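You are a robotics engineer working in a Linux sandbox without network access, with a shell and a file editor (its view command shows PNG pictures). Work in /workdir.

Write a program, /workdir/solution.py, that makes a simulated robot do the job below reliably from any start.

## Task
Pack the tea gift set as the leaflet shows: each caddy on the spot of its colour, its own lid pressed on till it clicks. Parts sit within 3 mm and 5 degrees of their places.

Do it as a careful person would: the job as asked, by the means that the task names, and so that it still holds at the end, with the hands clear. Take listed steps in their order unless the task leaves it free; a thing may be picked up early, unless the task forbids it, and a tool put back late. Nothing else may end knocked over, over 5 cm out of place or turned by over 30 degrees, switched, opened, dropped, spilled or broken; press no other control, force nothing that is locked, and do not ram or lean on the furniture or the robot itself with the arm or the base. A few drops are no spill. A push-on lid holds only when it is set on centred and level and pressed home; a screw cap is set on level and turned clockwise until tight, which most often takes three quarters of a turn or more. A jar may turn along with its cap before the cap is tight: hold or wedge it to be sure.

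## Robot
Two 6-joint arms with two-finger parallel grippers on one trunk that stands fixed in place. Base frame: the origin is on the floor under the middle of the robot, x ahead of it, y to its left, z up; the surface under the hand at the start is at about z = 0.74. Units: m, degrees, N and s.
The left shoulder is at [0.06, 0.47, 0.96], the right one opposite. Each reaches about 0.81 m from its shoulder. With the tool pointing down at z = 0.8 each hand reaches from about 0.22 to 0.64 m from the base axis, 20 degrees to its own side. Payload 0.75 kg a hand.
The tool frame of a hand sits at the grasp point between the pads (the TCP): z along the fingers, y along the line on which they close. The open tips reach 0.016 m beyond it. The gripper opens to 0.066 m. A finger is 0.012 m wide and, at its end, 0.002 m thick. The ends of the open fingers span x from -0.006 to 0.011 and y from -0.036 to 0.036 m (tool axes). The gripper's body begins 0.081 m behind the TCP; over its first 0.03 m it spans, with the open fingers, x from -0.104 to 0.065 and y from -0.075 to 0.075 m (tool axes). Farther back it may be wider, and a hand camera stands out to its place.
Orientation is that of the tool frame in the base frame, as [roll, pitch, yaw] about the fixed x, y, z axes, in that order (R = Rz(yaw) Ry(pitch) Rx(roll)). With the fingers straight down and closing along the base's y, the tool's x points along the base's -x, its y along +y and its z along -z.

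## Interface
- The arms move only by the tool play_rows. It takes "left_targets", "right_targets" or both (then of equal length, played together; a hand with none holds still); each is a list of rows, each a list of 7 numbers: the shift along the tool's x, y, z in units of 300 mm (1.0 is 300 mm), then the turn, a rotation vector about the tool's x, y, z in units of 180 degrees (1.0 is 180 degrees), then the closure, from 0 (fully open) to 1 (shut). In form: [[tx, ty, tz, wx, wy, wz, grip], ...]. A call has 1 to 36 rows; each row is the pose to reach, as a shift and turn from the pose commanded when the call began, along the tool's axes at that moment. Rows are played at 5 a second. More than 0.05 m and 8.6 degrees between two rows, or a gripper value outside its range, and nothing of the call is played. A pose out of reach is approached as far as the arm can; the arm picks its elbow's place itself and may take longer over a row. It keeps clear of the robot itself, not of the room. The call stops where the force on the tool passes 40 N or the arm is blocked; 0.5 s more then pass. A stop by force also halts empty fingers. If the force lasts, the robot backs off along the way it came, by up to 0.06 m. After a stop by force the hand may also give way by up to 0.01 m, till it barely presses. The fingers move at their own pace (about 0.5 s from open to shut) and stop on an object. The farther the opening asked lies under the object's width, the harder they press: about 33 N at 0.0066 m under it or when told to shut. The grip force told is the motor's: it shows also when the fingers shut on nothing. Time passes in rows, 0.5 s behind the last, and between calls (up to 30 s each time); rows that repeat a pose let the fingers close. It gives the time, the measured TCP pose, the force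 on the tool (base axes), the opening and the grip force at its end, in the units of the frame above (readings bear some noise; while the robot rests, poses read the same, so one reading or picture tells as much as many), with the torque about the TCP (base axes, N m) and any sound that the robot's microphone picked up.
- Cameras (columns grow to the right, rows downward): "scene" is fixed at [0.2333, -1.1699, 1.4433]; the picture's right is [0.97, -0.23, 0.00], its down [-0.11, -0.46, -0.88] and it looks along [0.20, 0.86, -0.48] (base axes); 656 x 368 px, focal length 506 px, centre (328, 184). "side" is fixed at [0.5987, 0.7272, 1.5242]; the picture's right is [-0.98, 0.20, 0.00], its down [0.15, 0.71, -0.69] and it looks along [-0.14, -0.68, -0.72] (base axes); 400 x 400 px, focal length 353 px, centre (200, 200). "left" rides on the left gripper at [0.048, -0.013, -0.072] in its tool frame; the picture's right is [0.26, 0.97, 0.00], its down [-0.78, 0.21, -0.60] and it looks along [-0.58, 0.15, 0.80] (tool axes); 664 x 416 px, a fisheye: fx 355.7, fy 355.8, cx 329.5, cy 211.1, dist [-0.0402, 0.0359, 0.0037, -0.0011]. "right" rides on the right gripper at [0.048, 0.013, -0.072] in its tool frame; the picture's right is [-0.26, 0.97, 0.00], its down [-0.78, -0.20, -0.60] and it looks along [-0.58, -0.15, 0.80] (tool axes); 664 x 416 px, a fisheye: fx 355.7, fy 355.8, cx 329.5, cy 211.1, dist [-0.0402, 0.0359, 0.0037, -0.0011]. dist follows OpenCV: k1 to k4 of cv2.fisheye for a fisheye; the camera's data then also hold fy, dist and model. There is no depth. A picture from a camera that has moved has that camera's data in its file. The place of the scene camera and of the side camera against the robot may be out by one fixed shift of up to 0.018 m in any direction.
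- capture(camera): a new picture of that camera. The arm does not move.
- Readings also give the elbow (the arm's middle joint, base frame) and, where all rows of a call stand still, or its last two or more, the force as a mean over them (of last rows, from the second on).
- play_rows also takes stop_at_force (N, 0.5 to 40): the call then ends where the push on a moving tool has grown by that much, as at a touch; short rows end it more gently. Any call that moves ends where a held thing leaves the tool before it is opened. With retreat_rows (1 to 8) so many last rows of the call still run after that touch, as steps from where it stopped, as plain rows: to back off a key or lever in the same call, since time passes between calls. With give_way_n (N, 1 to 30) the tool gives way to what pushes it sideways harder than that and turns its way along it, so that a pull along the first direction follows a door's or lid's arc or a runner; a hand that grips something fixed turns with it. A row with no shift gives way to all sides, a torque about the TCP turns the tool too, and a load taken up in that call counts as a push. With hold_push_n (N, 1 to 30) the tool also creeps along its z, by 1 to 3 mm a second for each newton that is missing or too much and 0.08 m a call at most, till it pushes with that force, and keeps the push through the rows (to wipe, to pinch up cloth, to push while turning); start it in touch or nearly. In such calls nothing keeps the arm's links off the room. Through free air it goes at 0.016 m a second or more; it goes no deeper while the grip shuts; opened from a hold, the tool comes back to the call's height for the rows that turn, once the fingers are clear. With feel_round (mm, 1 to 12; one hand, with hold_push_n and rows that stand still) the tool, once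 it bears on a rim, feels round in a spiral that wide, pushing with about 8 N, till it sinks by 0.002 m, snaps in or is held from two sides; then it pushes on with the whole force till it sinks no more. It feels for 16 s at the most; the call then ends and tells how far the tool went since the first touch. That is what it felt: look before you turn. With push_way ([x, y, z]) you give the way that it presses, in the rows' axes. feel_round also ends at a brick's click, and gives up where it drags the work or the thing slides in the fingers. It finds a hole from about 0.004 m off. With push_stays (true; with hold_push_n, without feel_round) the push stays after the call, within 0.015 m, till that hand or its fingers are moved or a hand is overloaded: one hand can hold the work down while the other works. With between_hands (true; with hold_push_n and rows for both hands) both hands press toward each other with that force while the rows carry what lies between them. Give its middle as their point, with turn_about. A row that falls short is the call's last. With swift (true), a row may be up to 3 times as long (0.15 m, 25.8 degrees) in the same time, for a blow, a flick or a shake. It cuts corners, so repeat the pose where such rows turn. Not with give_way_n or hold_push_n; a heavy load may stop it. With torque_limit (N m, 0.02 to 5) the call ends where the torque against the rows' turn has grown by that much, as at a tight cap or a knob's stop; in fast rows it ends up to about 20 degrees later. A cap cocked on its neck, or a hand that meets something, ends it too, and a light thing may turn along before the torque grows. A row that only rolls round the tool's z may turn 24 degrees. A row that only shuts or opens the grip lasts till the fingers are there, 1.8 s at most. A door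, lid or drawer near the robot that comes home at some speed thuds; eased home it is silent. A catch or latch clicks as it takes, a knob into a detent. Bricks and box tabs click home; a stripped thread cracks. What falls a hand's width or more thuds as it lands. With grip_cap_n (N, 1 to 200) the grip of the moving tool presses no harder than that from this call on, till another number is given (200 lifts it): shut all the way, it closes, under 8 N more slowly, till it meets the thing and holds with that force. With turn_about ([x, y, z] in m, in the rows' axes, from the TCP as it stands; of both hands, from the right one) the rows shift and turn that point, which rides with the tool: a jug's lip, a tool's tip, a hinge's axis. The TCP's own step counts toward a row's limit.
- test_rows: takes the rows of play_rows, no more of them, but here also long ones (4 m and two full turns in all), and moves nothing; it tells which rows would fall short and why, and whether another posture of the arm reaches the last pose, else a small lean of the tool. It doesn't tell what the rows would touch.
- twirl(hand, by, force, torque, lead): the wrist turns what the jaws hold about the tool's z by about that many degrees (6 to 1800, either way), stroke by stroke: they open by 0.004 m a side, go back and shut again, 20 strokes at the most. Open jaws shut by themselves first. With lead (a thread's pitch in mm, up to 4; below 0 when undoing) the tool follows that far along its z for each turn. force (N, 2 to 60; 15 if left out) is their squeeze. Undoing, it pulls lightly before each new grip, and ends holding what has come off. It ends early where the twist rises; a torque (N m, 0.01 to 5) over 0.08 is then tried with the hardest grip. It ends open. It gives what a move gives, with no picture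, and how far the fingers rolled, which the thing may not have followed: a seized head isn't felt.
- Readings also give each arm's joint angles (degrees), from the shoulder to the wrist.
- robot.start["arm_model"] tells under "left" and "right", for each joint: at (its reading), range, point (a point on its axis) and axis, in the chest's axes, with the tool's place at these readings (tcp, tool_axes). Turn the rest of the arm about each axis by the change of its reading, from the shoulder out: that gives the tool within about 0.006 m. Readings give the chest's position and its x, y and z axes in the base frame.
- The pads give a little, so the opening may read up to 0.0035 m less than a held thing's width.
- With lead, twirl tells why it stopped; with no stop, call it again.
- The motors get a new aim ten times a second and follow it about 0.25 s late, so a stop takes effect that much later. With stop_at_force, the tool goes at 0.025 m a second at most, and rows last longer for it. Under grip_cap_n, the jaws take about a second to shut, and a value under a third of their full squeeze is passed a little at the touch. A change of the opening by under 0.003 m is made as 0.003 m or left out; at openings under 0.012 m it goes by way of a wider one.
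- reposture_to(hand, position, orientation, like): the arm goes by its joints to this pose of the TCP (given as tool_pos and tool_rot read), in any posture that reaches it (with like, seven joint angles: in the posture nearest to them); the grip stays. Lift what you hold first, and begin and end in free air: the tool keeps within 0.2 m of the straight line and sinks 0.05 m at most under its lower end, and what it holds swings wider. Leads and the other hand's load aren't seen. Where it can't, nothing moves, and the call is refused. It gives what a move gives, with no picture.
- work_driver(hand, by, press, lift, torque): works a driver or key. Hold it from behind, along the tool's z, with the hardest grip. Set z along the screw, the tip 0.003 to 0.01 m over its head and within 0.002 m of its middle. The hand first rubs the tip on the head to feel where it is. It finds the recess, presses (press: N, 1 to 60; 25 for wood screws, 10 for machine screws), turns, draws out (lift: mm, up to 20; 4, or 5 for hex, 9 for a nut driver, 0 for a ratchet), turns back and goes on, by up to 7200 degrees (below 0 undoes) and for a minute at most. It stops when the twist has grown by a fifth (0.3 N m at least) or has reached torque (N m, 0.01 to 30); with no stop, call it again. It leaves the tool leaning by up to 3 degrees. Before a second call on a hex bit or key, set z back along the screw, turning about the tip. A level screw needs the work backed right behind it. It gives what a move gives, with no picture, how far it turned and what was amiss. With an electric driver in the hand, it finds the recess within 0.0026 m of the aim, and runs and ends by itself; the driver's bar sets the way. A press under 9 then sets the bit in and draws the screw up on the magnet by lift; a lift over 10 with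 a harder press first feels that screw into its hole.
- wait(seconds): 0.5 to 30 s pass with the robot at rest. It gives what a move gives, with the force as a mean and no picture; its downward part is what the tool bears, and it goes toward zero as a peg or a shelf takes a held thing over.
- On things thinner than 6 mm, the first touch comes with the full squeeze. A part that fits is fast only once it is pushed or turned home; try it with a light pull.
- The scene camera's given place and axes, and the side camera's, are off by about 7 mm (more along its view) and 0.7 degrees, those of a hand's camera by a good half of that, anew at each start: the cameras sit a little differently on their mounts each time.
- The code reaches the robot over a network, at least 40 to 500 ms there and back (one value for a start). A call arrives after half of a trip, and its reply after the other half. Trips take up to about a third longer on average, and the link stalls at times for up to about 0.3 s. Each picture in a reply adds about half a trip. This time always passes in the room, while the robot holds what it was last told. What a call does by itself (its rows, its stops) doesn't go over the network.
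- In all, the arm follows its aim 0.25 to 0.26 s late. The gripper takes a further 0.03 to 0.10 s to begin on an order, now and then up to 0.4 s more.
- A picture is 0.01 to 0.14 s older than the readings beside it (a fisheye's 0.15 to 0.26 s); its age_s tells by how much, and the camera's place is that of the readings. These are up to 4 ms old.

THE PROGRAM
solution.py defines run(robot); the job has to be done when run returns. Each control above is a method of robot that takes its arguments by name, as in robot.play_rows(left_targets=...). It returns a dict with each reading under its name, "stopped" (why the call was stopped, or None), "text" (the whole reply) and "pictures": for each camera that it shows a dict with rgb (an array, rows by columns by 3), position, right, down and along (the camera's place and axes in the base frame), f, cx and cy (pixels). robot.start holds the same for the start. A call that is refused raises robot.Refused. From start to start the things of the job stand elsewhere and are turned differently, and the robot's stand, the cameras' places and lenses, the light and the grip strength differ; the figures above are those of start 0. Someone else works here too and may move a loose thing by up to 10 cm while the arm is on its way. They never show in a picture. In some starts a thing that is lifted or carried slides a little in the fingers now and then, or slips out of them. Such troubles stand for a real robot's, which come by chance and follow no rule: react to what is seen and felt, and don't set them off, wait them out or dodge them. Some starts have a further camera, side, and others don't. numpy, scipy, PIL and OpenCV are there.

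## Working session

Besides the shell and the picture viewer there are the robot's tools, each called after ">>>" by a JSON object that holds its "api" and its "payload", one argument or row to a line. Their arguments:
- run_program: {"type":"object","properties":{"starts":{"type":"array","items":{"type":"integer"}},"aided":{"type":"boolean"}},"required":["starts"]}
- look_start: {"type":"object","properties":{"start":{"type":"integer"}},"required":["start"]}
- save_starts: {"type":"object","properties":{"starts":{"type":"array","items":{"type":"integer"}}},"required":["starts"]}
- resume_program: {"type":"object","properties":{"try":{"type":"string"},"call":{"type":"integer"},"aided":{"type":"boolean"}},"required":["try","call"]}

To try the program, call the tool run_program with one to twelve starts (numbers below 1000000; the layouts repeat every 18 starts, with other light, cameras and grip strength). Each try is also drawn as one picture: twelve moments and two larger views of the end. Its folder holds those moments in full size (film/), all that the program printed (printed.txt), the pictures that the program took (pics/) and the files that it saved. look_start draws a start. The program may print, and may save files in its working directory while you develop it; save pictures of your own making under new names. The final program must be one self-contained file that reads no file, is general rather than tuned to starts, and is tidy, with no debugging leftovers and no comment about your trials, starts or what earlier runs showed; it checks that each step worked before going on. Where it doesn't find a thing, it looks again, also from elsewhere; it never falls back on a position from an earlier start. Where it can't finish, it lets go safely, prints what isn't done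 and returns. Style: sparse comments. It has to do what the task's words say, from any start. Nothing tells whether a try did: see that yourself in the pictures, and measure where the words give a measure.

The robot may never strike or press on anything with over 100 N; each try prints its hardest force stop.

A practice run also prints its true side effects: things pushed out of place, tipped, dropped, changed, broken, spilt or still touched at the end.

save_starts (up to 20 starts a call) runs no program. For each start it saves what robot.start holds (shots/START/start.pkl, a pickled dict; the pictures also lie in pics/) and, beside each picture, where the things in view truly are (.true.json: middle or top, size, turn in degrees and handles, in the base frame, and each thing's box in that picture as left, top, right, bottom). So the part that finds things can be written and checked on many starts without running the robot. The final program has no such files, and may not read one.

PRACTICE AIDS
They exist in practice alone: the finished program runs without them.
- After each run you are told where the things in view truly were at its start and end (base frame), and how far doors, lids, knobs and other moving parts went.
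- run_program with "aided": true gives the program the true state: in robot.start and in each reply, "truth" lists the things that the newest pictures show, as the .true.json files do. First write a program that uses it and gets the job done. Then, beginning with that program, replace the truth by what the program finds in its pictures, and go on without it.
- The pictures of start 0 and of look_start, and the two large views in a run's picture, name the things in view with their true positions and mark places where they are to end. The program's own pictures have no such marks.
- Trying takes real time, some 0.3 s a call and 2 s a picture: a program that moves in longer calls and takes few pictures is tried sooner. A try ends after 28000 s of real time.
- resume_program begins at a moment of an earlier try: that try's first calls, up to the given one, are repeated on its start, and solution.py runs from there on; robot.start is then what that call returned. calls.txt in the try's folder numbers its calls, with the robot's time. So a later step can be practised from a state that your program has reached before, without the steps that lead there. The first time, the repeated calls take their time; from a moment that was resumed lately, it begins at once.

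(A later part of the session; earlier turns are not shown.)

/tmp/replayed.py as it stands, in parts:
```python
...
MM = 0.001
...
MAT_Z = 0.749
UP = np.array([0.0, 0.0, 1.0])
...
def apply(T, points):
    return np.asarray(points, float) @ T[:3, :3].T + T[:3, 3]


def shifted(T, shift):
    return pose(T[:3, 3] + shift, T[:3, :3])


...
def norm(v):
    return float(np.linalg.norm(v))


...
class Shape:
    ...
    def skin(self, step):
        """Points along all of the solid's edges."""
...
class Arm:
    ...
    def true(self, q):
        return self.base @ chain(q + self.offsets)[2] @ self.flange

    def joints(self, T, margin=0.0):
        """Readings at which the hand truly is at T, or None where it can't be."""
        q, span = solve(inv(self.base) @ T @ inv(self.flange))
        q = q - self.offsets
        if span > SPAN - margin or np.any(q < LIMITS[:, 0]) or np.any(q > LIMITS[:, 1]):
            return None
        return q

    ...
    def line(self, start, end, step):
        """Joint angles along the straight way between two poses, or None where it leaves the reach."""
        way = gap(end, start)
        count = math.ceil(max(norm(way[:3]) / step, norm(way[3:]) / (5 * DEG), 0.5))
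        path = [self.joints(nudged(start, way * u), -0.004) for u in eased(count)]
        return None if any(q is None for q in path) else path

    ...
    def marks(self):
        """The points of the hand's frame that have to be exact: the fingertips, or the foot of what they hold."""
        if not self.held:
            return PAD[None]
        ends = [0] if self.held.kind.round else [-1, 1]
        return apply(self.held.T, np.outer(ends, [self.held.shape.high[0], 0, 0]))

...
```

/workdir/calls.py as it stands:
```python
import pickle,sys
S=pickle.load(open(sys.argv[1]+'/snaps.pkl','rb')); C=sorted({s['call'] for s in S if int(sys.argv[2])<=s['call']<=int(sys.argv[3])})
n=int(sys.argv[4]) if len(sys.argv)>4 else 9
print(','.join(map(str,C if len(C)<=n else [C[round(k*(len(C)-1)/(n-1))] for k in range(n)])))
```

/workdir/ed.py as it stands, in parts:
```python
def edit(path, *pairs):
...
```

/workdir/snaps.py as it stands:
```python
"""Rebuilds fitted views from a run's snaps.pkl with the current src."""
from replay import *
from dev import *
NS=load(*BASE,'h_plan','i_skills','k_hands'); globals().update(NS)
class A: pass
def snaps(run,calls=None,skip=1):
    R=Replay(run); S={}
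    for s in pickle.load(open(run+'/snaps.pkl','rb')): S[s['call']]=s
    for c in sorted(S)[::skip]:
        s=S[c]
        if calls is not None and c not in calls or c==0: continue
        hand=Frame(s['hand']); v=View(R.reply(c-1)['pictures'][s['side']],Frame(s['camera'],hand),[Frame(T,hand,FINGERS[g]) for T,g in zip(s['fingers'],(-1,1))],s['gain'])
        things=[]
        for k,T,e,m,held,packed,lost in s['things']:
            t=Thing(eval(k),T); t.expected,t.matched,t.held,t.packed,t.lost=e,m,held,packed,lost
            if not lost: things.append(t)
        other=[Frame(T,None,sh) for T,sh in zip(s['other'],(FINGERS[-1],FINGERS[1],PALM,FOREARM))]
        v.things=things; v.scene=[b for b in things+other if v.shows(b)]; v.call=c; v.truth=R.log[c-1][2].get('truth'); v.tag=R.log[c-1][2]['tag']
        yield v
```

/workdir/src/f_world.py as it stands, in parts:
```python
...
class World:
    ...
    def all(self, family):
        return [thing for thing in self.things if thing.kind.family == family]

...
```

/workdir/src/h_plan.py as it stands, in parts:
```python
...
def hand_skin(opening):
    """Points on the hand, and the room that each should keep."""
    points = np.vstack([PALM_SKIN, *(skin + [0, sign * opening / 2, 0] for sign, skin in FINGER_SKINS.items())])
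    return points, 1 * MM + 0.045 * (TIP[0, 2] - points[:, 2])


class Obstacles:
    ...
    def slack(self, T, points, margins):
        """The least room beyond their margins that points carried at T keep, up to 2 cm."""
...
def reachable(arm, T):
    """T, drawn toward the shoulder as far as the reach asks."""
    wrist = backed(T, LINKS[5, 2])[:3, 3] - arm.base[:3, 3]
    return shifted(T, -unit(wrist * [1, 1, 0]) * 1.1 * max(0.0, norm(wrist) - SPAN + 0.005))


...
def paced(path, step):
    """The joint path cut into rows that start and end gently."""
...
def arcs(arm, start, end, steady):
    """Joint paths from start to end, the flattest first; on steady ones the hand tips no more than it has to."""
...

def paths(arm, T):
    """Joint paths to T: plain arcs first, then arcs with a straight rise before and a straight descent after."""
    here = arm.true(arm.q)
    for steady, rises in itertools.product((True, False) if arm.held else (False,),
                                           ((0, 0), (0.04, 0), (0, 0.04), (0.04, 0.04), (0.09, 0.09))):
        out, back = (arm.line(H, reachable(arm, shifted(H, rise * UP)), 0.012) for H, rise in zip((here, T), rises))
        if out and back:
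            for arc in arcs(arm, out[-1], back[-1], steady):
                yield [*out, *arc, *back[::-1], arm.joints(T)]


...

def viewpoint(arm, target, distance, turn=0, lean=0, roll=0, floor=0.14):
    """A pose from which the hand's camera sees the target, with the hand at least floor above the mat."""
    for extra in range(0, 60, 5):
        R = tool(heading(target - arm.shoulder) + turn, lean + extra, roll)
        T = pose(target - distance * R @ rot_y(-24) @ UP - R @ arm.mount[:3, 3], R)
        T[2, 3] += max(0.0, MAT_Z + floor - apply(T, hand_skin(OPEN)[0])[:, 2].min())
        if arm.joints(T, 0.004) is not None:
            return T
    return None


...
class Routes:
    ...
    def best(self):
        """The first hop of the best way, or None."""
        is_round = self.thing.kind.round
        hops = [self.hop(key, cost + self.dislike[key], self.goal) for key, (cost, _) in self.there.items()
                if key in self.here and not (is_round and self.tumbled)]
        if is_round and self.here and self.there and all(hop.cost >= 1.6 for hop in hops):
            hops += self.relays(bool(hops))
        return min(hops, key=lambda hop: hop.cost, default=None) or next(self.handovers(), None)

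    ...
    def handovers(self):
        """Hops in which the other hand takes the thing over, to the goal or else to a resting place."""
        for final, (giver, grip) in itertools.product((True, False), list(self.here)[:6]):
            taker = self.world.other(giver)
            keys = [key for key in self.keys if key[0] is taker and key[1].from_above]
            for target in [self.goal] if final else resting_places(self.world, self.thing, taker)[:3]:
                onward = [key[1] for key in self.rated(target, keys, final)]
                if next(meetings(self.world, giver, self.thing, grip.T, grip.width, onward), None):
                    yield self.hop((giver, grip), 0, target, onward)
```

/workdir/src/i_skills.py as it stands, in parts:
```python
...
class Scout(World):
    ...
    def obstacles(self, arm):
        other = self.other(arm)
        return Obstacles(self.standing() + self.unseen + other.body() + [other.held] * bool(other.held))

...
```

```bash
cd /workdir && cat src/e_arm.py src/f_world.py
```

```text
# ---------------------------------------------------------------- arms

LINKS = np.array([(0, 0, 0), (0.06, 0, 0.3), (0, 0, 0.3), (0, 0, 0), (0, 0, 0), (0, 0, 0.1997)])
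AXES = (2, 1, 1, 2, 1, 2)
LIMITS = np.array([(-120, 120), (-60, 67), (20, 160), (-150, 150), (10, 120), (-166, 166)]) * DEG
SPAN = 0.598
STIFFNESS = np.array([45.0, 265.0, 300.0, 15.0, 100.0, 15.0])
LAG = np.array([[0.12, 2.2, 0.92, 0.2, 0.25, 0.18], [-0.12, 0.33, 0.08, -0.2, -0.25, -0.18]]) * DEG
JITTER = np.array([0.05, 0.16, 0.1, 0.08, 0.12, 0.08]) * DEG
COMMAND_NOISE = np.array([0.6 * MM] * 3 + [0.1 * DEG] * 3)
RANDOM = np.random.default_rng(1)
OPEN = 0.066
PAD = np.array([4.3, 0, 12]) * MM


def chain(q):
    """Joint axes, points on them and the tool's pose, seen from the shoulder."""
    R, p, axes, points = np.eye(3), np.zeros(3), [], []
    for value, axis, link in zip(q, AXES, LINKS):
        axes.append(R[:, axis])
        points.append(p)
        R = R @ rot(value * np.eye(3)[axis])
        p = p + R @ link
    return np.array(axes), np.array(points), pose(p, R)


def jacobian(q, offset=(0, 0, 0)):
    axes, points, T = chain(q)
    return np.vstack([np.cross(axes, T[:3, 3] + offset - points).T, axes.T])


def scatter(q):
    """The covariance of where the joints come to rest for one and the same command."""
    back = np.linalg.pinv(jacobian(q), 1e-3) * COMMAND_NOISE
    return back @ back.T + np.diag(JITTER ** 2)


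def solve(T):
    """Elbow-up joint angles for a tool pose seen from the shoulder, and the wrist's distance."""
    wrist = T[:3, 3] - LINKS[5, 2] * T[:3, 2]
    upper, fore, crank = norm(LINKS[1]), LINKS[2, 2], math.atan2(LINKS[1, 0], LINKS[1, 2])
    span, yaw = norm(wrist), math.atan2(wrist[1], wrist[0])
    bend = math.acos(max(-1.0, min(1.0, (span ** 2 - upper ** 2 - fore ** 2) / (2 * upper * fore))))
    pitch = math.atan2(norm(wrist[:2]), wrist[2]) - math.atan2(fore * math.sin(bend), upper + fore * math.cos(bend))
    M = (rot([0, 0, yaw]) @ rot([0, pitch + bend, 0])).T @ T[:3, :3]
    return np.array([yaw, pitch - crank, bend + crank, math.atan2(M[1, 2], M[0, 2]),
                     math.acos(max(-1.0, min(1.0, M[2, 2]))), math.atan2(M[2, 1], -M[2, 0])]), span


def tool(azimuth, lean, roll=0.0):
    """Fingers pointing down, then leaned toward the azimuth; the camera is on the lower side."""
    return rot_z(azimuth) @ rot_y(-lean) @ np.diag([-1.0, 1.0, -1.0]) @ rot_z(roll)


def closure(opening):
    return float(np.clip((OPEN - opening) / OPEN, 0, 1))


def eased(count):
    u = np.arange(1, count + 1) / count
    return u - 0.6 * np.sin(2 * np.pi * u) / (2 * np.pi)


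class Arm:
    """One arm: its calibration, its hand, and motion that makes up for joint friction and sag."""

    def __init__(self, robot, side):
        self.robot, self.side = robot, side
        self.sign = sign = 1 if side == "left" else -1
        self.shoulder = np.array([0.06, 0.47 * sign, 0.96])
        right, along = unit([0.256 * sign, 0.9667, 0.0004]), unit([-0.5766, 0.1528 * sign, 0.8026])
        down = unit(np.cross(along, right))
        self.mount = pose([0.0482, -0.0128 * sign, -0.0716], np.column_stack([np.cross(down, along), down, along]))
        self.camera = self.mount.copy()
        self.offsets, self.base, self.flange = np.zeros(6), pose(self.shoulder), pose()
        self.lag = LAG.copy()
        self.held, self.grip, self.gain, self.sounds = None, 0.0, np.ones(3), ""
        self.low, self.span, self.bias = False, OPEN, np.zeros(3)
        self.read(robot.start)
        self.command, self.synced = chain(self.q - self.trail(self.q))[2], False

    def read(self, reply):
        R = Rotation.from_euler("xyz", reply[self.side + "_tool_rot"], degrees=True).as_matrix()
        self.width, self.force = reply[self.side + "_width"], np.array(reply[self.side + "_ft_force"])
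        self.reply = reply
        self.place(pose(reply[self.side + "_tool_pos"] + self.bias, R))

    def refine(self, reading):
        """Takes the finer reading that comes with a picture."""
        self.bias += 0.15 * np.clip(reading[:3, 3] - self.shoulder - chain(self.q)[2][:3, 3], -MM, MM)
        self.place(reading)

    def place(self, reading):
        self.q = solve(shifted(reading, -self.shoulder))[0]
        self.hand = Frame(self.true(self.q))
        if self.held:
            self.held.parent = self.hand

    def fingers(self):
        return [Frame(pose([0, sign * self.width / 2, 0]), self.hand, FINGERS[sign]) for sign in (-1, 1)]

    def body(self):
        elbow, wrist = apply(self.base, chain(self.q)[1][2:4])
        return [*self.fingers(), Frame(pose(), self.hand, PALM), Frame(pose(elbow, swing(UP, wrist - elbow)), None, FOREARM)]

    def holds(self):
        """Whether the fingers still stand on what they gripped."""
        return self.width > self.span - min(0.6 * self.span, 6 * MM) and self.reply[self.side + "_finger_force"] > 3

    def clicked(self):
        return "snap" in self.sounds or "click" in self.sounds

    def true(self, q):
        return self.base @ chain(q + self.offsets)[2] @ self.flange

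    def joints(self, T, margin=0.0):
        """Readings at which the hand truly is at T, or None where it can't be."""
        q, span = solve(inv(self.base) @ T @ inv(self.flange))
        q = q - self.offsets
        if span > SPAN - margin or np.any(q < LIMITS[:, 0]) or np.any(q > LIMITS[:, 1]):
            return None
        return q

    def sensitivity(self, q):
        """How the true hand pose changes with the joint offsets, the base and the flange."""
        T = self.true(q)
        return np.hstack([np.kron(np.eye(2), self.base[:3, :3]) @ jacobian(q + self.offsets),
                          carrying(T[:3, 3] - self.base[:3, 3]), np.kron(np.eye(2), T[:3, :3])])

    def correct(self, step):
        self.offsets = self.offsets + step[:6]
        self.base, self.flange = nudged(self.base, step[6:12]), nudged(self.flange, step[12:])

    def sync(self):
        """Makes the commanded pose known again."""
        T = chain(self.q - self.trail(self.q))[2]
        turn = Rotation.from_matrix(T[:3, :3]).as_euler("xyz", degrees=True)
        with contextlib.suppress(self.robot.Refused):
            self.read(self.robot.reposture_to(hand=self.side, position=(T[:3, 3] + self.shoulder).tolist(),
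                                              orientation=turn.tolist()))
            self.command, self.synced = T, True

    def play(self, aims):
        """Commands a sequence of joint angles; tells whether all of it was played."""
        poses, last = [], solve(self.command)[0]
        for aim in aims:
            step = gap(chain(aim)[2], chain(last)[2])
            count = math.ceil(max(norm(step[:3]) / 0.04, norm(step[3:]) / (7 * DEG), 0.5))
            poses += [chain(last + (aim - last) * (k + 1) / count)[2] for k in range(count)]
            last = aim
        for first in range(0, len(poses), 36):
            batch = poses[first:first + 36]
            steps = [inv(self.command) @ T for T in batch]
            rows = [[*map(float, S[:3, 3] / 0.3), *map(float, rotvec(S[:3, :3]) / np.pi), self.grip] for S in steps]
            try:
                self.read(self.robot.play_rows(**{self.side + "_targets": rows}))
            except self.robot.Refused:
                return False
            self.command = batch[-1]
            self.sounds += str(self.reply.get("heard", ""))
            if self.reply["stopped"]:
                self.command, self.synced = chain(self.q - self.trail(self.q))[2], False
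                return False
        return True

    def yielding(self, q, force, point):
        """How far the joints give when the tool presses with a force at a point of its frame."""
        return jacobian(q, chain(q)[2][:3, :3] @ point)[:3].T @ force / STIFFNESS

    def trail(self, q, way=np.zeros(6)):
        """How far the joints stay off their command after moving the given way."""
        lag = self.lag.mean(0) + way * (self.lag[1] - self.lag[0]) / 2
        lag[1] *= max(0.5, norm(chain(q)[1][3, :2]) / 0.52)
        if self.held:
            lag += self.yielding(q, -self.held.kind.weight * UP, self.held.T[:3, 3])
        return lag

    def relearn(self, aim, way):
        """Refines the friction of the joints that have just moved through free air."""
        moved = np.flatnonzero(way)
        miss, doubt = (self.q - aim - self.trail(self.q, way))[moved], np.diag(JITTER[moved] ** 2) / 2
        step = doubt @ np.linalg.solve(scatter(self.q)[np.ix_(moved, moved)] + doubt, np.clip(miss, -DEG, DEG))
        self.lag[:, moved] += step * (0.7 + 0.3 * np.outer([-1, 1], way[moved]))
        self.lag = np.clip(self.lag, LAG - 0.8 * DEG, LAG + 0.8 * DEG)

    def follow(self, path, free=True, hold=2):
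        """Leads the joints along a path, each commanded ahead by its friction."""
        at, way, aims = self.q.copy(), np.zeros(6), []
        for q in path:
            moves = np.abs(q - at) > 0.05 * DEG
            way, at = np.where(moves, np.sign(q - at), way), np.where(moves, q, at)
            aims.append(q - self.trail(q, way))
        done = self.play(aims + aims[-1:] * hold)
        if done and free:
            self.relearn(aims[-1], way)
        return done

    def line(self, start, end, step):
        """Joint angles along the straight way between two poses, or None where it leaves the reach."""
        way = gap(end, start)
        count = math.ceil(max(norm(way[:3]) / step, norm(way[3:]) / (5 * DEG), 0.5))
        path = [self.joints(nudged(start, way * u), -0.004) for u in eased(count)]
        return None if any(q is None for q in path) else path

    def move(self, T, step=0.02, **options):
        path = self.line(self.true(self.q), T, step)
        return path is not None and self.follow(path, **options)

    def marks(self):
        """The points of the hand's frame that have to be exact: the fingertips, or the foot of what they hold."""
        if not self.held:
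            return PAD[None]
        ends = [0] if self.held.kind.round else [-1, 1]
        return apply(self.held.T, np.outer(ends, [self.held.shape.high[0], 0, 0]))

    def miss(self, T):
        """How far the marks are from where they would be at T: across and up."""
        off = apply(self.hand.T, self.marks()) - apply(T, self.marks())
        return np.linalg.norm(off[:, :2], axis=1).max(), off[:, 2].mean()

    def nudge(self, T, upward):
        """One short row, aimed so that friction and noise most likely leave the marks at T; upward weighs their height."""
        start, goal = self.q, self.joints(T, -0.004)
        if goal is None:
            return False
        weights = np.vstack([*(jacobian(goal, T[:3, :3] @ mark)[:3] * [[1], [1], [upward]] for mark in self.marks()),
                             0.04 * jacobian(goal)[3:]]) / MM
        noise = RANDOM.multivariate_normal(np.zeros(6), scatter(goal), 64)
        low, high = self.trail(goal, np.ones(6)), self.trail(goal, -np.ones(6))
        aim = goal - self.trail(goal, np.clip((goal - start) / (0.3 * DEG), -1, 1))
        width = np.abs(high - low) / 3 + 0.1 * DEG
        for _ in range(6):
            aims = aim + width * RANDOM.normal(size=(100, 6))
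            pulls = aims[:, None] + np.vstack([noise, -noise])
            errors = np.square((np.clip(start, pulls + low, pulls + high) - goal) @ weights.T).sum(2)
            best = aims[np.argsort((errors / (errors + 1.5)).mean(1))[:14]]
            aim, width = best.mean(0), 1.2 * best.std(0)
        done = self.play([aim] * 3)
        if done:
            self.relearn(aim, np.sign(self.q - start) * (np.abs(self.q - start) > 0.2 * DEG))
        return done

    def settle(self, T, across, up):
        """Goes straight to T and corrects what is left over, till the marks are within so much across and up."""
        for _ in range(12):
            miss, turn = self.miss(T), norm(gap(self.hand.T, T)[3:]) / DEG
            if miss[0] < across and abs(miss[1]) < up and turn < 1.5:
                break
            if not (self.nudge(T, min(1, across / up)) if norm(miss) < 8 * MM else self.move(T, 0.012)):
                return False
        return True

    def press(self, T, force, point):
        """Goes straight to T and bears down there with a force, at a point of the tool's frame."""
        path = self.line(self.true(self.q), T, 0.005)
        if path is None:
            return False
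        give, rows = self.yielding(path[-1], -force * UP, point), math.ceil(force / 3)
        return self.follow(path + [path[-1] + give * (k + 1) / rows for k in range(rows)], free=False, hold=3)

    def rest(self):
        """Takes the load off the tool where it stands."""
        return self.follow([self.q], free=False)

    def jaws(self, opening):
        self.grip = closure(opening)
        return self.play([self.q - self.trail(self.q)] * 3)

# ---------------------------------------------------------------- what is known about the room

ARM_PRIOR = np.diag(np.square([*np.multiply([0.7, 0.5, 0.5, 2.5, 2.5, 2.5], DEG), 9 * MM, 4 * MM, 3 * MM,
                               *[0.25 * DEG] * 3, *[1.0 * MM] * 3, *[0.5 * DEG] * 3]))
ARM_DRIFT = np.diag(np.square([*np.multiply([0.02, 0.02, 0.03, 0.06, 0.06, 0.06], DEG), *[0.12 * MM] * 3, *[0] * 9]))


class Thing(Frame):
    def __init__(self, kind, T, parent=None):
        super().__init__(T, parent, kind.shape)
        self.kind, self.origin = kind, T
        self.packed = self.lost = self.fallen = False
        self.expected = self.matched = self.doubts = 0

    @property
    def centre(self):
        return apply(self.world, self.shape.middle)

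    @property
    def share(self):
        """How much of its outline the last picture bore out."""
        return self.matched / (self.expected + 5)

    def correct(self, step):
        self.T = nudged(self.T, step)


def camera_pose(picture):
    u, _, v = np.linalg.svd(np.column_stack([picture["right"], picture["down"], picture["along"]]))
    return pose(picture["position"], u @ v)


class World:
    """The things and the arms' calibrations, under one covariance that every picture narrows."""

    def __init__(self, robot):
        self.robot, self.things, self.slots, self.cov = robot, [], {}, np.zeros((0, 0))
        self.tray = self.mat = None
        self.surroundings = [Thing(PLATFORM, pose())]
        self.arms = [Arm(robot, "left"), Arm(robot, "right")]
        for arm in self.arms:
            self.reset(arm, ARM_PRIOR)

    def reset(self, owner, cov):
        if owner not in self.slots:
            self.slots[owner] = slice(len(self.cov), len(self.cov) + len(cov))
            self.cov = np.pad(self.cov, (0, len(cov)))
        slot = self.slots[owner]
        self.cov[slot], self.cov[:, slot] = 0, 0
        self.cov[slot, slot] = cov

    def loosen(self, owner, cov):
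        self.cov[self.slots[owner], self.slots[owner]] += cov

    def jolt(self, across):
        """The tray may have been pushed by so many millimetres, and what is packed in it by a little more."""
        G = np.zeros((len(self.cov), 6))
        for thing in self.things:
            if thing is self.tray or thing.packed:
                G[self.slots[thing]] = carrying(thing.T[:3, 3] - self.tray.T[:3, 3])
                self.loosen(thing, thing.kind.round * spread(0.4, 0.4, 0, 0, 0, 0))
        self.cov += G @ spread(across, across, 0, 0, 0, across / 3) @ G.T

    def add(self, kind, T, cov, beside=None):
        """A new thing; one placed beside another shares that one's doubt."""
        thing = Thing(kind, T)
        self.things.append(thing)
        self.reset(thing, 0 * cov)
        if beside:
            self.cov[self.slots[thing]] = self.cov[self.slots[beside]]
            self.cov[:, self.slots[thing]] = self.cov[:, self.slots[beside]]
        self.loosen(thing, cov)
        return thing

    def all(self, family):
        return [thing for thing in self.things if thing.kind.family == family]

    def standing(self, *but):
        """Everything that is known to be somewhere and isn't in a hand."""
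        held = [arm.held for arm in self.arms]
        return [thing for thing in self.surroundings + self.things if not (thing.lost or thing in held or thing in but)]

    def scene(self, view):
        bodies = [thing for thing in self.surroundings + self.things if not thing.lost] + self.other(view.arm).body()
        return [body for body in bodies if view.shows(body)]

    def other(self, arm):
        return self.arms[1 - self.arms.index(arm)]

    def view(self, arm, picture=None):
        """A picture from the hand, with the hand where its calibration puts it."""
        picture = picture or self.robot.capture(camera=arm.side)["pictures"][arm.side]
        arm.refine(camera_pose(picture) @ inv(arm.mount))
        view = View(picture, Frame(arm.camera, arm.hand), arm.fingers(), arm.gain)
        view.arm, view.q = arm, arm.q
        self.balance(view)
        return view

    def balance(self, view):
        """Scales the picture's colours till the large surfaces show their usual ones."""
        pixels = view.grid(14).reshape(-1, 2)
        seen = view.sample(pixels)
        if self.mat:
            material = view.cast(view.rays(pixels), self.scene(view))[1]
            plain = np.isin(material, [MATERIAL[name] for name in ("mat", "cream", "table")])
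            plain &= misfit(tones(seen), material) < 25
        else:
            material, tone = np.full(len(seen), MATERIAL["mat"]), tones(seen)
            plain = (np.abs(tone[:, 1:]).max(1) < 0.2) & (seen.mean(1) > 55) & (view.rays(pixels)[:, 2] < -0.6)
        if plain.sum() > 25:
            view.gain = view.arm.gain = view.gain * np.median(USUAL[material[plain]] / np.maximum(seen[plain], 1), 0)

    def fit_camera(self, view):
        """Places the camera on the hand by the outline of the fingers."""
        fits = []
        for shift in [(0, 0, 0), *itertools.product((-4 * MM, 4 * MM), repeat=3)]:
            view.frame.T = shifted(view.arm.mount, shift)
            edges, _ = fit([view], [], dict.fromkeys(view.fingers, 40), [view.frame], spread(4, 4, 4, 0.35, 0.35, 0.35))
            fits.append((sum(edge.matched(1) for edge in edges) - norm(shift), view.frame.T))
        view.frame.T = view.arm.camera = max(fits, key=lambda f: f[0])[1]

    def absorb(self, H, before, after, change):
        """Spreads what was learnt about the quantities H over everything that is tied to them."""
        gain = self.cov @ H.T @ np.linalg.inv(before)
        cov = self.cov - gain @ (before - after) @ gain.T
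        self.cov = (cov + cov.T) / 2
        for owner, slot in self.slots.items():
            owner.correct(gain[slot] @ change)

    def anchor(self, view, thing, seen):
        """Takes in that the view shows the thing roughly at a given pose."""
        hand, H = view.frame.parent, np.zeros((6, len(self.cov)))
        H[:, self.slots[view.arm]] = -carrying(seen[:3, 3] - hand.T[:3, 3]) @ view.arm.sensitivity(view.q)
        H[:, self.slots[thing]] = np.eye(6)
        self.absorb(H, H @ self.cov @ H.T + spread(4, 4, 4, 1, 1, 1), 0, gap(seen, thing.T))
        hand.T = view.arm.true(view.q)

    def level(self, thing, z):
        """Takes in that the thing stands flat at a height."""
        H = np.zeros((3, len(self.cov)))
        H[:, self.slots[thing]] = np.eye(6)[2:5]
        change = np.array([z - thing.T[2, 3], *rotvec(swing(thing.T[:3, 2], UP))[:2]])
        self.absorb(H, H @ self.cov @ H.T + spread(0, 0, 0.2, 0.2, 0.2, 0)[2:5, 2:5], 0, change)

    def learn(self, view):
        """Fits the hand and everything known to the view; things that don't match it are left out."""
        arm, hand = view.arm, view.frame.parent
        hand.T = arm.true(view.q)
        scene = self.scene(view)
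        self.loosen(arm, ARM_DRIFT)
        for thing in self.things:
            thing.expected = thing.matched = 0
        # A divider is edge-on to the camera of the hand that holds it.
        things = [thing for thing in scene if thing in self.slots and not (thing is arm.held and thing.kind in HOLDERS)]
        while things:
            free = [hand, *things]
            start = [frame.T for frame in free]
            H = np.zeros((6 * len(free), len(self.cov)))
            H[:6, self.slots[arm]] = arm.sensitivity(view.q)
            for k, thing in enumerate(things, 1):
                H[6 * k:6 * k + 6, self.slots[thing]] = np.eye(6)
            before = H @ self.cov @ H.T
            before[:6, :6] += spread(0.15, 0.15, 0.15, 0.03, 0.03, 0.03) + 0.002 * np.diag(np.diag(before)[:6])
            reaches = {thing: self.doubt(view, thing, before, k) for k, thing in enumerate(things, 1)}
            edges, after = fit([view], scene, reaches, free, before)
            for edge in edges:
                edge.body.expected, edge.body.matched = edge.expected, edge.matched()
            change = np.concatenate([gap(frame.T, T) for frame, T in zip(free, start)])
            for frame, T in zip(free, start):
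                frame.T = T
            good = [thing for thing in things if thing.matched >= 0.3 * thing.expected or not thing.matched]
            if len(good) == len(things):
                self.absorb(H, before, after, change)
                break
            things = good
        hand.T = arm.true(view.q)
        return view

    @staticmethod
    def doubt(view, thing, cov, k):
        """How many pixels off the thing's edges may be."""
        centre, G = thing.centre, np.zeros((6, len(cov)))
        G[:, 6 * k:6 * k + 6] = np.eye(6)
        if thing is not view.arm.held:
            G[:, :6] = -carrying(centre - view.frame.parent.T[:3, 3])
        variance, size = np.diag(G @ cov @ G.T), min(thing.shape.radius, 0.15)
        error = math.sqrt(variance[:3].sum() + variance[3:].sum() * size ** 2 / 2)
        return float(np.clip(2 * error * view.focal[0] / max(norm(centre - view.eye) - size / 2, 0.09), 4, 40))

    def better_fit(self, view, thing, starts, leeway, share, riders=()):
        """A pose near one of the starts that fits the view much better than the thing's own does, or None."""
        best, least = None, 1.2 * thing.matched + 5
        others = [body for body in self.scene(view) if body is not thing and body not in riders]
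        for T in starts:
            trial = Frame(T, thing.parent, thing.shape)
            scene = [trial, *(Frame(inv(thing.T) @ rider.T, trial, rider.shape) for rider in riders), *others]
            edges = fit([view], scene, {trial: 25}, [trial], leeway(T))[0][0]
            if edges.matched() > max(least, share * edges.expected):
                best, least = trial.T, edges.matched()
        return best
```

```bash
cd /workdir && cat ed.py && cat > e1.py <<'EOF'
from ed import edit
edit('h_plan',
('def paths(arm, T):', 'def viewpoint('),
'''def paths(arm, T, steady):
    """Joint paths to T: plain arcs first, then arcs with a straight rise before and a straight descent after."""
    here = arm.true(arm.q)
    for rises in ((0, 0), (0.04, 0), (0, 0.04), (0.04, 0.04), (0.09, 0.09)):
        out, back = (arm.line(H, reachable(arm, shifted(H, rise * UP)), 0.012) for H, rise in zip((here, T), rises))
        if out and back:
            for arc in arcs(arm, out[-1], back[-1], steady):
                yield [*out, *arc, *back[::-1], arm.joints(T)]


def way_to(arm, T, obstacles):
    """Joint rows that take the hand and its load to T through free air, or None."""
    if arm.joints(T) is None:
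        return None
    points, margins = hand_skin(arm.width)
    if arm.held:
        load = apply(arm.held.T, arm.held.shape.skin(0.015))
        points, margins = np.vstack([points, load]), np.concatenate([margins, np.full(len(load), 2 * MM)])
    ends = [(H, obstacles.slack(H, points, margins) - 3 * MM, apply(H, points)[:, 2].min() - 3 * MM)
            for H in (arm.true(arm.q), T)]

    def clear(H, steep):
        need, floor = 0.014, MAT_Z + (0.09 if steep else 0.075)
        for end, room, low in ends:
            away = norm(H[:2, 3] - end[:2, 3])
            swept = np.linalg.norm((apply(H, arm.marks()) - apply(end, arm.marks()))[:, :2], axis=1).max()
            need = min(need, room + 0.15 * away)
            floor = min(floor, low + max(0.0, 3 * (swept - 0.005) if steep else away - 0.025))
        return apply(H, points)[:, 2].min() >= floor and obstacles.slack(H, points, margins) >= need

    # A load may slide and hang lower than it is thought to, so it goes high and comes down steeply where it can.
    for steady, steep in ((True, True), (True, False)) * bool(arm.held) + ((False, False),):
        for path in paths(arm, T, steady):
            if all(clear(arm.true(q), steep) for q in path[::2] + path[1::2]):
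                return paced([arm.q, *path], 0.025 if arm.held else 0.035)
    return None


''',
'''        is_round = self.thing.kind.round
        hops = [''', '''        if not (self.here and self.there):
            return None
        is_round = self.thing.kind.round
        hops = [''',
'''if is_round and self.here and self.there and all(''', '''if is_round and all(''',
'''        for final, (giver, grip) in itertools.product((True, False), list(self.here)[:6]):
''', '''        ends = (True, False) if self.thing.fallen or self.thing.kind.round else (True,)
        for final, (giver, grip) in itertools.product(ends, list(self.here)[:6]):
''')
EOF
python3 e1.py && sed -n '/^def paths/,/^def viewpoint/p' src/h_plan.py | head -60; cat exp/log.py; cat exp/drop.py
```

```text
def edit(path, *pairs):
    p='/workdir/src/'+path+'.py' if '/' not in path else '/workdir/'+path; s=open(p).read()
    for a,b in zip(pairs[::2],pairs[1::2]):
        if isinstance(a,tuple):
            i=s.index(a[0]); j=s.index(a[1],i) if a[1] else len(s); s=s[:i]+b+s[j:]; continue
        assert s.count(a)==1,(path,a,s.count(a))
        s=s.replace(a,b)
    open(p,'w').write(s)
def paths(arm, T, steady):
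    """Joint paths to T: plain arcs first, then arcs with a straight rise before and a straight descent after."""
    here = arm.true(arm.q)
    for rises in ((0, 0), (0.04, 0), (0, 0.04), (0.04, 0.04), (0.09, 0.09)):
        out, back = (arm.line(H, reachable(arm, shifted(H, rise * UP)), 0.012) for H, rise in zip((here, T), rises))
        if out and back:
            for arc in arcs(arm, out[-1], back[-1], steady):
                yield [*out, *arc, *back[::-1], arm.joints(T)]


def way_to(arm, T, obstacles):
    """Joint rows that take the hand and its load to T through free air, or None."""
    if arm.joints(T) is None:
        return None
    points, margins = hand_skin(arm.width)
    if arm.held:
        load = apply(arm.held.T, arm.held.shape.skin(0.015))
        points, margins = np.vstack([points, load]), np.concatenate([margins, np.full(len(load), 2 * MM)])
    ends = [(H, obstacles.slack(H, points, margins) - 3 * MM, apply(H, points)[:, 2].min() - 3 * MM)
            for H in (arm.true(arm.q), T)]

    def clear(H, steep):
        need, floor = 0.014, MAT_Z + (0.09 if steep else 0.075)
        for end, room, low in ends:
            away = norm(H[:2, 3] - end[:2, 3])
            swept = np.linalg.norm((apply(H, arm.marks()) - apply(end, arm.marks()))[:, :2], axis=1).max()
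            need = min(need, room + 0.15 * away)
            floor = min(floor, low + max(0.0, 3 * (swept - 0.005) if steep else away - 0.025))
        return apply(H, points)[:, 2].min() >= floor and obstacles.slack(H, points, margins) >= need

    # A load may slide and hang lower than it is thought to, so it goes high and comes down steeply where it can.
    for steady, steep in ((True, True), (True, False)) * bool(arm.held) + ((False, False),):
        for path in paths(arm, T, steady):
            if all(clear(arm.true(q), steep) for q in path[::2] + path[1::2]):
                return paced([arm.q, *path], 0.025 if arm.held else 0.035)
    return None


def viewpoint(arm, target, distance, turn=0, lean=0, roll=0, floor=0.14):


# ---- dev only
import pickle, os, re, time, traceback
np.set_printoptions(precision=1, suppress=True, linewidth=200)
START = int((re.findall(r'start(\d+)', os.getcwd()) or [0])[-1])
import sys
def tag(name):
    f=sys._getframe(2); N=[]
    while f: N.append(f.f_code.co_name); f=f.f_back
    return (name,*[n for n in N[::-1] if n in ('survey','search','pick','place','recover','inspect','watch','travel','settle','jaws','check_hold','carry','line_up','press','rest','release','withdraw','park','sync','sits','vantage','audit')])
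class Rec:
    def __init__(s, r): s.r, s.start, s.log, s.truth, s.t = r, r.start, [], {}, 0
    def __getattr__(s, n):
        def call(**k):
            try: rep = getattr(s.r, n)(**k)
            except s.r.Refused as e:
                say('REFUSED', n, e); raise
            s.log.append((n, k, {**rep, 'tag': tag(n), 'pictures': {c: {a: b for a, b in p.items() if a != 'rgb'} for c, p in (rep.get('pictures') or {}).items()}}))
            s.t = rep.get('time', s.t)
            if rep.get('truth'): s.truth = rep['truth']
            if rep.get('stopped'): say('STOP', n, rep['stopped'])
            extra = [l for l in rep['text'].split('\n') if not re.match(r'\s*(time|stops so far|left[_ ]|right[_ ]|chest|picture|truth|(left|right) joints allow|$)', l)]
            if extra and n != 'capture': say('TEXT', ' | '.join(extra)[:160])
            return rep
        return call if n != 'Refused' else s.r.Refused
OUT = open('dev.txt', 'w') if 'NOFILE' not in globals() else None
def say(*a):
    line = f'[{POS.i if "POS" in globals() else len(REC.log)} {REC.t:.0f}s] ' + ' '.join(map(str, a))
    if OUT: OUT.write(line + '\n'); OUT.flush()
    else: print(line)
def mmdeg(g): return np.r_[g[:3] / MM, g[3:] / DEG].round(1)
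def wrap(cls, name, after=None, before=None):
    f = getattr(cls, name)
    def g(self, *a, **k):
        b = before(self, *a, **k) if before else None
        try: r = f(self, *a, **k)
        except Trouble as e:
            pass
            raise
        if after: after(self, b, r, *a, **k)
        return r
    setattr(cls, name, g)
def truth_gap(w, th):
    C = [t for t in REC.truth or [] if all(x in t['name'] for x in th.kind.name.split()) and ('lid' in t['name']) == (th.kind.family == 'lid')]
    if not C: return ''
    o = w.tray.T[:3, 3] + 0; true = np.array([.54 + .05 * round((o[0] - .54) / .05), -.02 + .05 * round((o[1] + .02) / .05), MAT_Z])
    c = apply(inv(w.tray.T), th.centre) + true; t = min(C, key=lambda t: norm(t['centre'] - c))
    return f"est-true {((c - t['centre']) / MM).round(1)} tilt {tilt_of(th.world):.1f}/{t['tilt']}"
def held_state(w, b, r, arm):
    th = arm.held; say(' hold', f'{th.matched}/{th.expected}', 'moved', mmdeg(gap(th.T, b)), f'w {arm.width * 1e3:.1f}', truth_gap(w, th))
def released(w, b, r, arm, target, *a):
    say(' released', f'{b.matched}/{b.expected}', 'off', mmdeg(gap(b.T, aligned(b.kind, target.world, b.T))), truth_gap(w, b))
wrap(Handler, 'pick', before=lambda w, th, hop: say('PICK', th.kind.name, hop.arm.side, f'lean {180 - tilt_of(hop.grip.T):.0f} x {hop.grip.T[0, 3] * 1e3:.0f} cost {hop.cost:.1f}', 'HANDOVER' * bool(hop.onward), f'open {hop.opening * 1e3:.0f} tilt {tilt_of(th.T):.0f}', 'final' if hop.final else f'relay {(hop.target[:3, 3] * 1e3).round()}', 'at', (th.centre * 1e3).round(), 'q', (hop.arm.joints(hop.hand) / DEG).round()))
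wrap(Handler, 'watch', before=lambda w, arm, th: th.T, after=lambda w, b, r, arm, th: say(' watch', f'{th.matched}/{th.expected}', 'moved', mmdeg(gap(th.T, b)), truth_gap(w, th)))
wrap(Handler, 'check_hold', before=lambda w, arm: arm.held.T, after=held_state)
wrap(Handler, 'release', before=lambda w, arm, *a: arm.held, after=released)
wrap(Handler, 'grasp', before=lambda w, arm, th, wd: sys._getframe(2).f_code.co_name == 'release' and say('ADJUST', th.kind.name, f'{th.matched}/{th.expected}', mmdeg(gap(th.T, aligned(th.kind, sys._getframe(2).f_locals['target'].world, th.T)))[:3], truth_gap(w, th)))
wrap(Packer, 'read_tray', after=lambda w, b, r: say('MAT', mmdeg(gap(w.mat.T, w.tray.T @ pose([-.055, 0, 0]))), w.colours, 'worst', sorted([(truth_gap(w, t), t.kind.name) for t in w.things if t.kind in w.wanted and truth_gap(w, t)], key=lambda e: -max(abs(float(x)) for x in re.findall(r'-?[\d.]+', e[0].split('[')[1].split(']')[0])))[:3]))
wrap(Packer, 'finish', before=lambda w: say('FINISH', 'MB', __import__('resource').getrusage(0).ru_maxrss // 1024, 'unfilled', [p.kind.name for p in w.unfilled()], 'failures', sum(p.failures for s in w.steps for p in s), 'lag', [((a.lag - LAG) / DEG).round(1).tolist() for a in w.arms], 'tray moved', w.tray and mmdeg(gap(w.tray.T, w.mat.T @ pose([.055, 0, 0])))))
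wrap(Packer, 'sits', after=lambda w, b, r, th, goal: say('SITS' if r else 'NOT SEATED', th.kind.name, np.array(misplacement(th, goal)) * [1e3, 1e3, 1], f'{th.matched}/{th.expected}', truth_gap(w, th)))
_must = must
def must(c, o):
    if not c: say('TROUBLE', o)
    _must(c, o)
wrap(Scout, 'discover', before=lambda w, *a, **k: (set(t for t in w.things if not t.lost), time.process_time()), after=lambda w, b, r, *a, **k: say('FOUND', [(t.kind.name[:8], *(t.centre[:2] * 1e3).round().astype(int).tolist(), round(tilt_of(t.T))) for t in w.things if t not in b[0] and not t.lost and t.kind in w.wanted], 'missing', [k.name for k in w.missing()], f'{time.process_time() - b[1]:.0f}s'))
wrap(Arm, 'settle', before=lambda a, *x, **k: len(REC.log), after=lambda a, b, r, T, *x, **k: say('  settle', len(REC.log) - b, np.array(a.miss(T)) / MM, mmdeg(gap(a.hand.T, T))[3:]))
wrap(Scout, 'vantage', after=lambda w, b, r, arm, th: say(' vantage', arm.side, th.kind.name, r, (arm.hand.T[:3, 3] * 1e3).round()))
wrap(Packer, 'audit', after=lambda w, b, r: say('AUDIT', [(p.kind.name[:7], round(misplacement(p.thing, p)[0] * 1e3, 1), f'{p.thing.matched}/{p.thing.expected}') for s in w.steps for p in s if p.thing in w.things]))
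wrap(Arm, 'press', after=lambda a, b, r, T, F, p: say('  press', F, mmdeg(gap(a.hand.T, T)), 'F', a.reply.get(a.side + '_mean force'), 'q', (a.q / DEG).round()))
wrap(Arm, 'rest', before=lambda a: a.hand.T, after=lambda a, b, r: say('  rest', mmdeg(gap(a.hand.T, b))))
wrap(Arm, 'jaws', before=lambda a, o: a.hand.T, after=lambda a, b, r, o: say('  jaws', f'{o * 1e3:.0f} -> {a.width * 1e3:.1f}', a.reply[a.side + '_finger_force'], mmdeg(gap(a.hand.T, b))))
_work = Packer.work
def work(w):
    try: _work(w)
    except Trouble: raise
    except Exception:
        say('CRASH', ' / '.join(l.strip() for l in traceback.format_exc().split('\n') if 'File' in l or l[:1] not in ' ')[-700:]); raise
Packer.work = work
_run = run
def run(robot):
    global REC
    REC = Rec(robot)
    try: _run(REC)
    except Exception:
        say('CRASH', ' / '.join(l.strip() for l in traceback.format_exc().split('\n') if 'File' in l or l[:1] not in ' ')[-700:]); print('CRASH')
    finally:
        if OUT: pickle.dump((robot.start, REC.log), open('calls.pkl', 'wb')); pickle.dump(SNAPS, open('snaps.pkl', 'wb'))
SNAPS = []
def kind_key(th):
    return next((k for k, v in globals().items() if v is th.kind), None) or next(f'{n}[{k!r}]' if n != 'HOLDERS' else f'HOLDERS[{"LONG" if k is LONG else "SHORT"}]' for n in ('CADDIES', 'CLOSED', 'LIDS', 'HOLDERS') for k, v in globals()[n].items() if v is th.kind)
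def snap(w, b, r, view):
    if not hasattr(view, 'call'): return
    held = [a.held for a in w.arms]
    SNAPS.append(dict(call=view.call, now=POS.i if 'POS' in globals() else len(REC.log), side=view.arm.side, gain=view.gain, camera=view.frame.T, hand=view.frame.parent.T, fingers=[f.T for f in view.fingers],
                      other=[f.world for f in w.other(view.arm).body()], things=[(kind_key(t), t.world, t.expected, t.matched, t in held, bool(t.packed), t.lost) for t in w.surroundings + w.things]))
wrap(World, 'learn', after=snap)
wrap(World, 'view', after=lambda w, b, r, *a: setattr(r, 'call', POS.i if 'POS' in globals() else len(REC.log)))
wrap(Scout, 'follow_tray', before=lambda w, v: (w.tray.T, w.tray.matched, w.tray.expected), after=lambda w, b, r, v: w.tray.T is not b[0] and say('TRAY', b[1:], mmdeg(gap(w.tray.T, b[0]))))

# ---- dev only: lets go of chosen things in transit, to practise picking them up again
_K = (START // 18) % 10 if 900 <= START < 2000 else -1
_RNG = np.random.default_rng(START)
_STEPS = {0: [0], 1: [2, 3], 2: [4], 3: [5], 4: [0, 1, 2], 5: [0, 1, 4], 6: [0, 1], 7: [2, 3], 8: [4]}.get(_K, range(6))
_PLAN = {0: {'long divider': [0]}, 6: {'short divider': [0, 2]},  1: {'lid': [0, 2, 4], 'caddy': [2]}, 2: {'cup': [0, 3, 6]}, 3: {'cover': [0, 2]},
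         4: {'caddy': [0, 2, 5]}, 9: {'cover': [0]}, 5: {'cup': [0, 3]}}.get(_K, {})
_COUNT, _ARMED = collections.Counter(), []
_FLIP = {7: ['lid'], 8: ['cup']}.get(_K, [])
_grips = grips_for
def grips_for(kind, tumbled=False):
    G = _grips(kind, tumbled)
    for g in G:
        if _FLIP and kind.family == _FLIP[0]: g.cost = abs(180 - tilt_of(g.T) - 47) / 10 + 3 * (g.T[0, 2] < 0)
    return G
def _flip_pose(w, arm):
    P, room = free_places(w, arm.held); P = P[room > .04]; O = []; ob = Obstacles(w.standing()); skin = hand_skin(OPEN)
    for _ in range(120000):
        T = arm.true(_RNG.uniform(LIMITS[:, 0] + .05, LIMITS[:, 1] - .05) * [.5, 1, 1, 1, 1, 1])
        if T[2, 3] < MAT_Z + .16 and tilt_of(T @ arm.held.T) > 112 and np.linalg.norm(P[:, :2] - T[:2, 3], axis=1).min() < .025 and ob.slack(T, *skin) > .01: O.append((T[2, 3] - tilt_of(T @ arm.held.T) / 1000, T))
    say('flip poses', len(O))
    return next((T for _, T in sorted(O, key=lambda o: o[0]) if way_to(arm, T, w.obstacles(arm))), None)
def _trim(w, b, r):
    w.steps = [w.steps[k] for k in _STEPS]
    if _K in (7, 8): w.steps = [[s[START % 4]] for s in w.steps]
wrap(Packer, 'read_tray', after=_trim)
def _arm_drop(w, arm, target, rise):
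    f = arm.held.kind.family
    if _FLIP and f == _FLIP[0]:
        _FLIP.clear()
        T = _flip_pose(w, arm)
        if T is not None:
            w.travel(arm, T); say('DROP flipped', tilt_of(arm.held.world)); arm.jaws(OPEN); arm.jaws(OPEN); must(False, 'dev drop')
    if _COUNT[f] in _PLAN.get(f, []): _ARMED[:] = [arm]
    _COUNT[f] += 1
wrap(Handler, 'carry', before=_arm_drop)
_getattr = Rec.__getattr__
def _dropping(s, n):
    call = _getattr(s, n)
    if n != 'play_rows' or not _ARMED: return call
    def play(**k):
        arm = _ARMED[0]; key = arm.side + '_targets'
        if key not in k or not arm.held: return call(**k)
        _ARMED.clear(); rows = k[key]; r = int(_RNG.integers(5, max(6, min(20, len(rows) - 3))))
        if _K == 9: r = int(_RNG.integers(len(rows) - 13, len(rows) - 4))
        rows = [row[:6] + [closure(arm.width + 0.012) if i >= r else row[6]] for i, row in enumerate(rows[:r + 3])]
        rep = call(**{key: rows}); say('DROP', arm.held.kind.name, 'row', r, 'of', len(k[key]), 'at', (np.array(rep[arm.side + '_tool_pos']) * 1e3).round())
        s.log[-1][2]['stopped'] = 'dev drop'
        return {**rep, 'stopped': 'dev drop'}
    return play
Rec.__getattr__ = _dropping
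wrap(Handler, 'hand_over', before=lambda w, g, grips: say('HAND OVER', g.held.kind.name), after=lambda w, b, r, *a: say(' handed over'))
wrap(Handler, 'set_aside', before=lambda w, a: say('SET ASIDE', a.held.kind.name))
wrap(Packer, 'make_room', before=lambda w, th: say('MAKE ROOM', th.kind.name))
wrap(Scout, 'discover', after=lambda w, b, r, *a, **k: say(' truth', [(t['name'][:9], *np.round(np.array(t['centre']) * 1e3).astype(int).tolist(), t['tilt']) for t in REC.truth or [] if t['tilt'] > 25 and 'lid' in t['name'] or t['tilt'] > 3 and 'div' in t['name'] or t['tilt'] > 25]))
if 3000 <= START < 3100:
    _WHEN = [('long divider', 0), ('short divider', 1), ('caddy', 2), ('lid', 1), ('cup', 2), ('cover', 0)][START % 6]
    _SEEN = collections.Counter()
    def _shift_belief(w, arm, target, rise):
        f = arm.held.kind.family
        if (f, _SEEN[f]) == _WHEN:
            a = _RNG.uniform(0, 6.3); d = _RNG.uniform(.012, .03 if START % 6 > 1 else .08); move = pose([d * math.cos(a), d * math.sin(a), 0])
            for t in w.things:
                if t is w.tray or t.packed: t.T = move @ t.T
            say('DROP belief shifted', (move[:2, 3] * 1e3).round())
        _SEEN[f] += 1
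    wrap(Handler, 'carry', before=_shift_belief)
```

```bash
cd /workdir && cat ws.py && cat st.sh && cat see.sh && cat t65.py
```

```text
"""A world rebuilt from a run's snapshot."""
from snaps import *
import time
def world_at(run,call):
    S=[s for s in pickle.load(open(run+'/snaps.pkl','rb')) if s['now']<=call][-1]
    w=World(Fake(pickle.load(open(run+'/calls.pkl','rb'))[0])); c=spread(1,1,1,1,1,1); w.surroundings=[]
    for k,T,e,m,held,packed,lost in S['things']:
        kind=eval(k)
        if kind in (PLATFORM,TABLE,LEAFLET): w.surroundings.append(Thing(kind,T)); continue
        t=w.add(kind,T,c); t.packed,t.lost=packed,lost
        if kind is TRAY: w.tray=t
        if kind is MAT: w.mat=t
    return w
def show(h):
    return h and f"{h.arm.side} lean {180-tilt_of(h.grip.T):.0f} cost {h.cost:.1f} open {h.opening*1e3:.0f} final {h.final} onward {len(h.onward)} target {(h.target[:3,3]*1e3).round()} tilt {tilt_of(h.target):.0f}"
#!/bin/bash
for r in runs/$1*; do echo "== $r"; grep -E "DROP|TRAY|HAND OVER|handed|SET ASIDE|MAKE ROOM|TROUBLE|NOT SEATED|STOP|CRASH|FINISH|REFUSED|FOUND" $r/dev.txt | tail -n +2 | sed 's/the commanded pose is now the measured one//; s/play_rows stopped in //' | cut -c1-${2:-150} | awk '{k=$0; sub(/^\[[^]]*\] /,"",k); if(k!=p) print; p=k}' | head -${3:-14}; done
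#!/bin/bash
# see.sh run from to [count] [scale]
export OMP_NUM_THREADS=1; cd /workdir; python sv.py runs/$1 $(python calls.py runs/$1 $2 $3 ${4:-6}) ${5:-0.8}
"""slides seen by check_hold"""
import glob,re,sys,numpy as np,collections
N=collections.Counter()
for f in sorted(glob.glob('runs/02[0-9]*/dev.txt')+glob.glob('runs/01[6-9]*/dev.txt')):
    kind=None; prev=''; k=0; ho=False
    for l in open(f):
        m=re.search(r'PICK (\w+ \w+).*? x (-?\d+)',l)
        if m: kind=m.group(1).replace(' left','').replace(' right',''); x=m.group(2); k=0; N[kind.split()[-1] if 'div' not in kind else kind]+=1; ho='HANDOVER' in l
        m=re.search(r'^\[(\d+).* hold (\S+) moved \[(.*?)\].*?(tilt.*)?$',l)
        if m and not ho:
            g=np.array(m.group(3).split(),float); k+=1
            if (np.abs(g[3:]).max()>4.5 or np.linalg.norm(g[:3])>5) and 'press' not in prev: print(f[5:-8],m.group(1),kind,'x',x,'hold#',k,m.group(2),g,m.group(4))
        prev=l
print(N)
```

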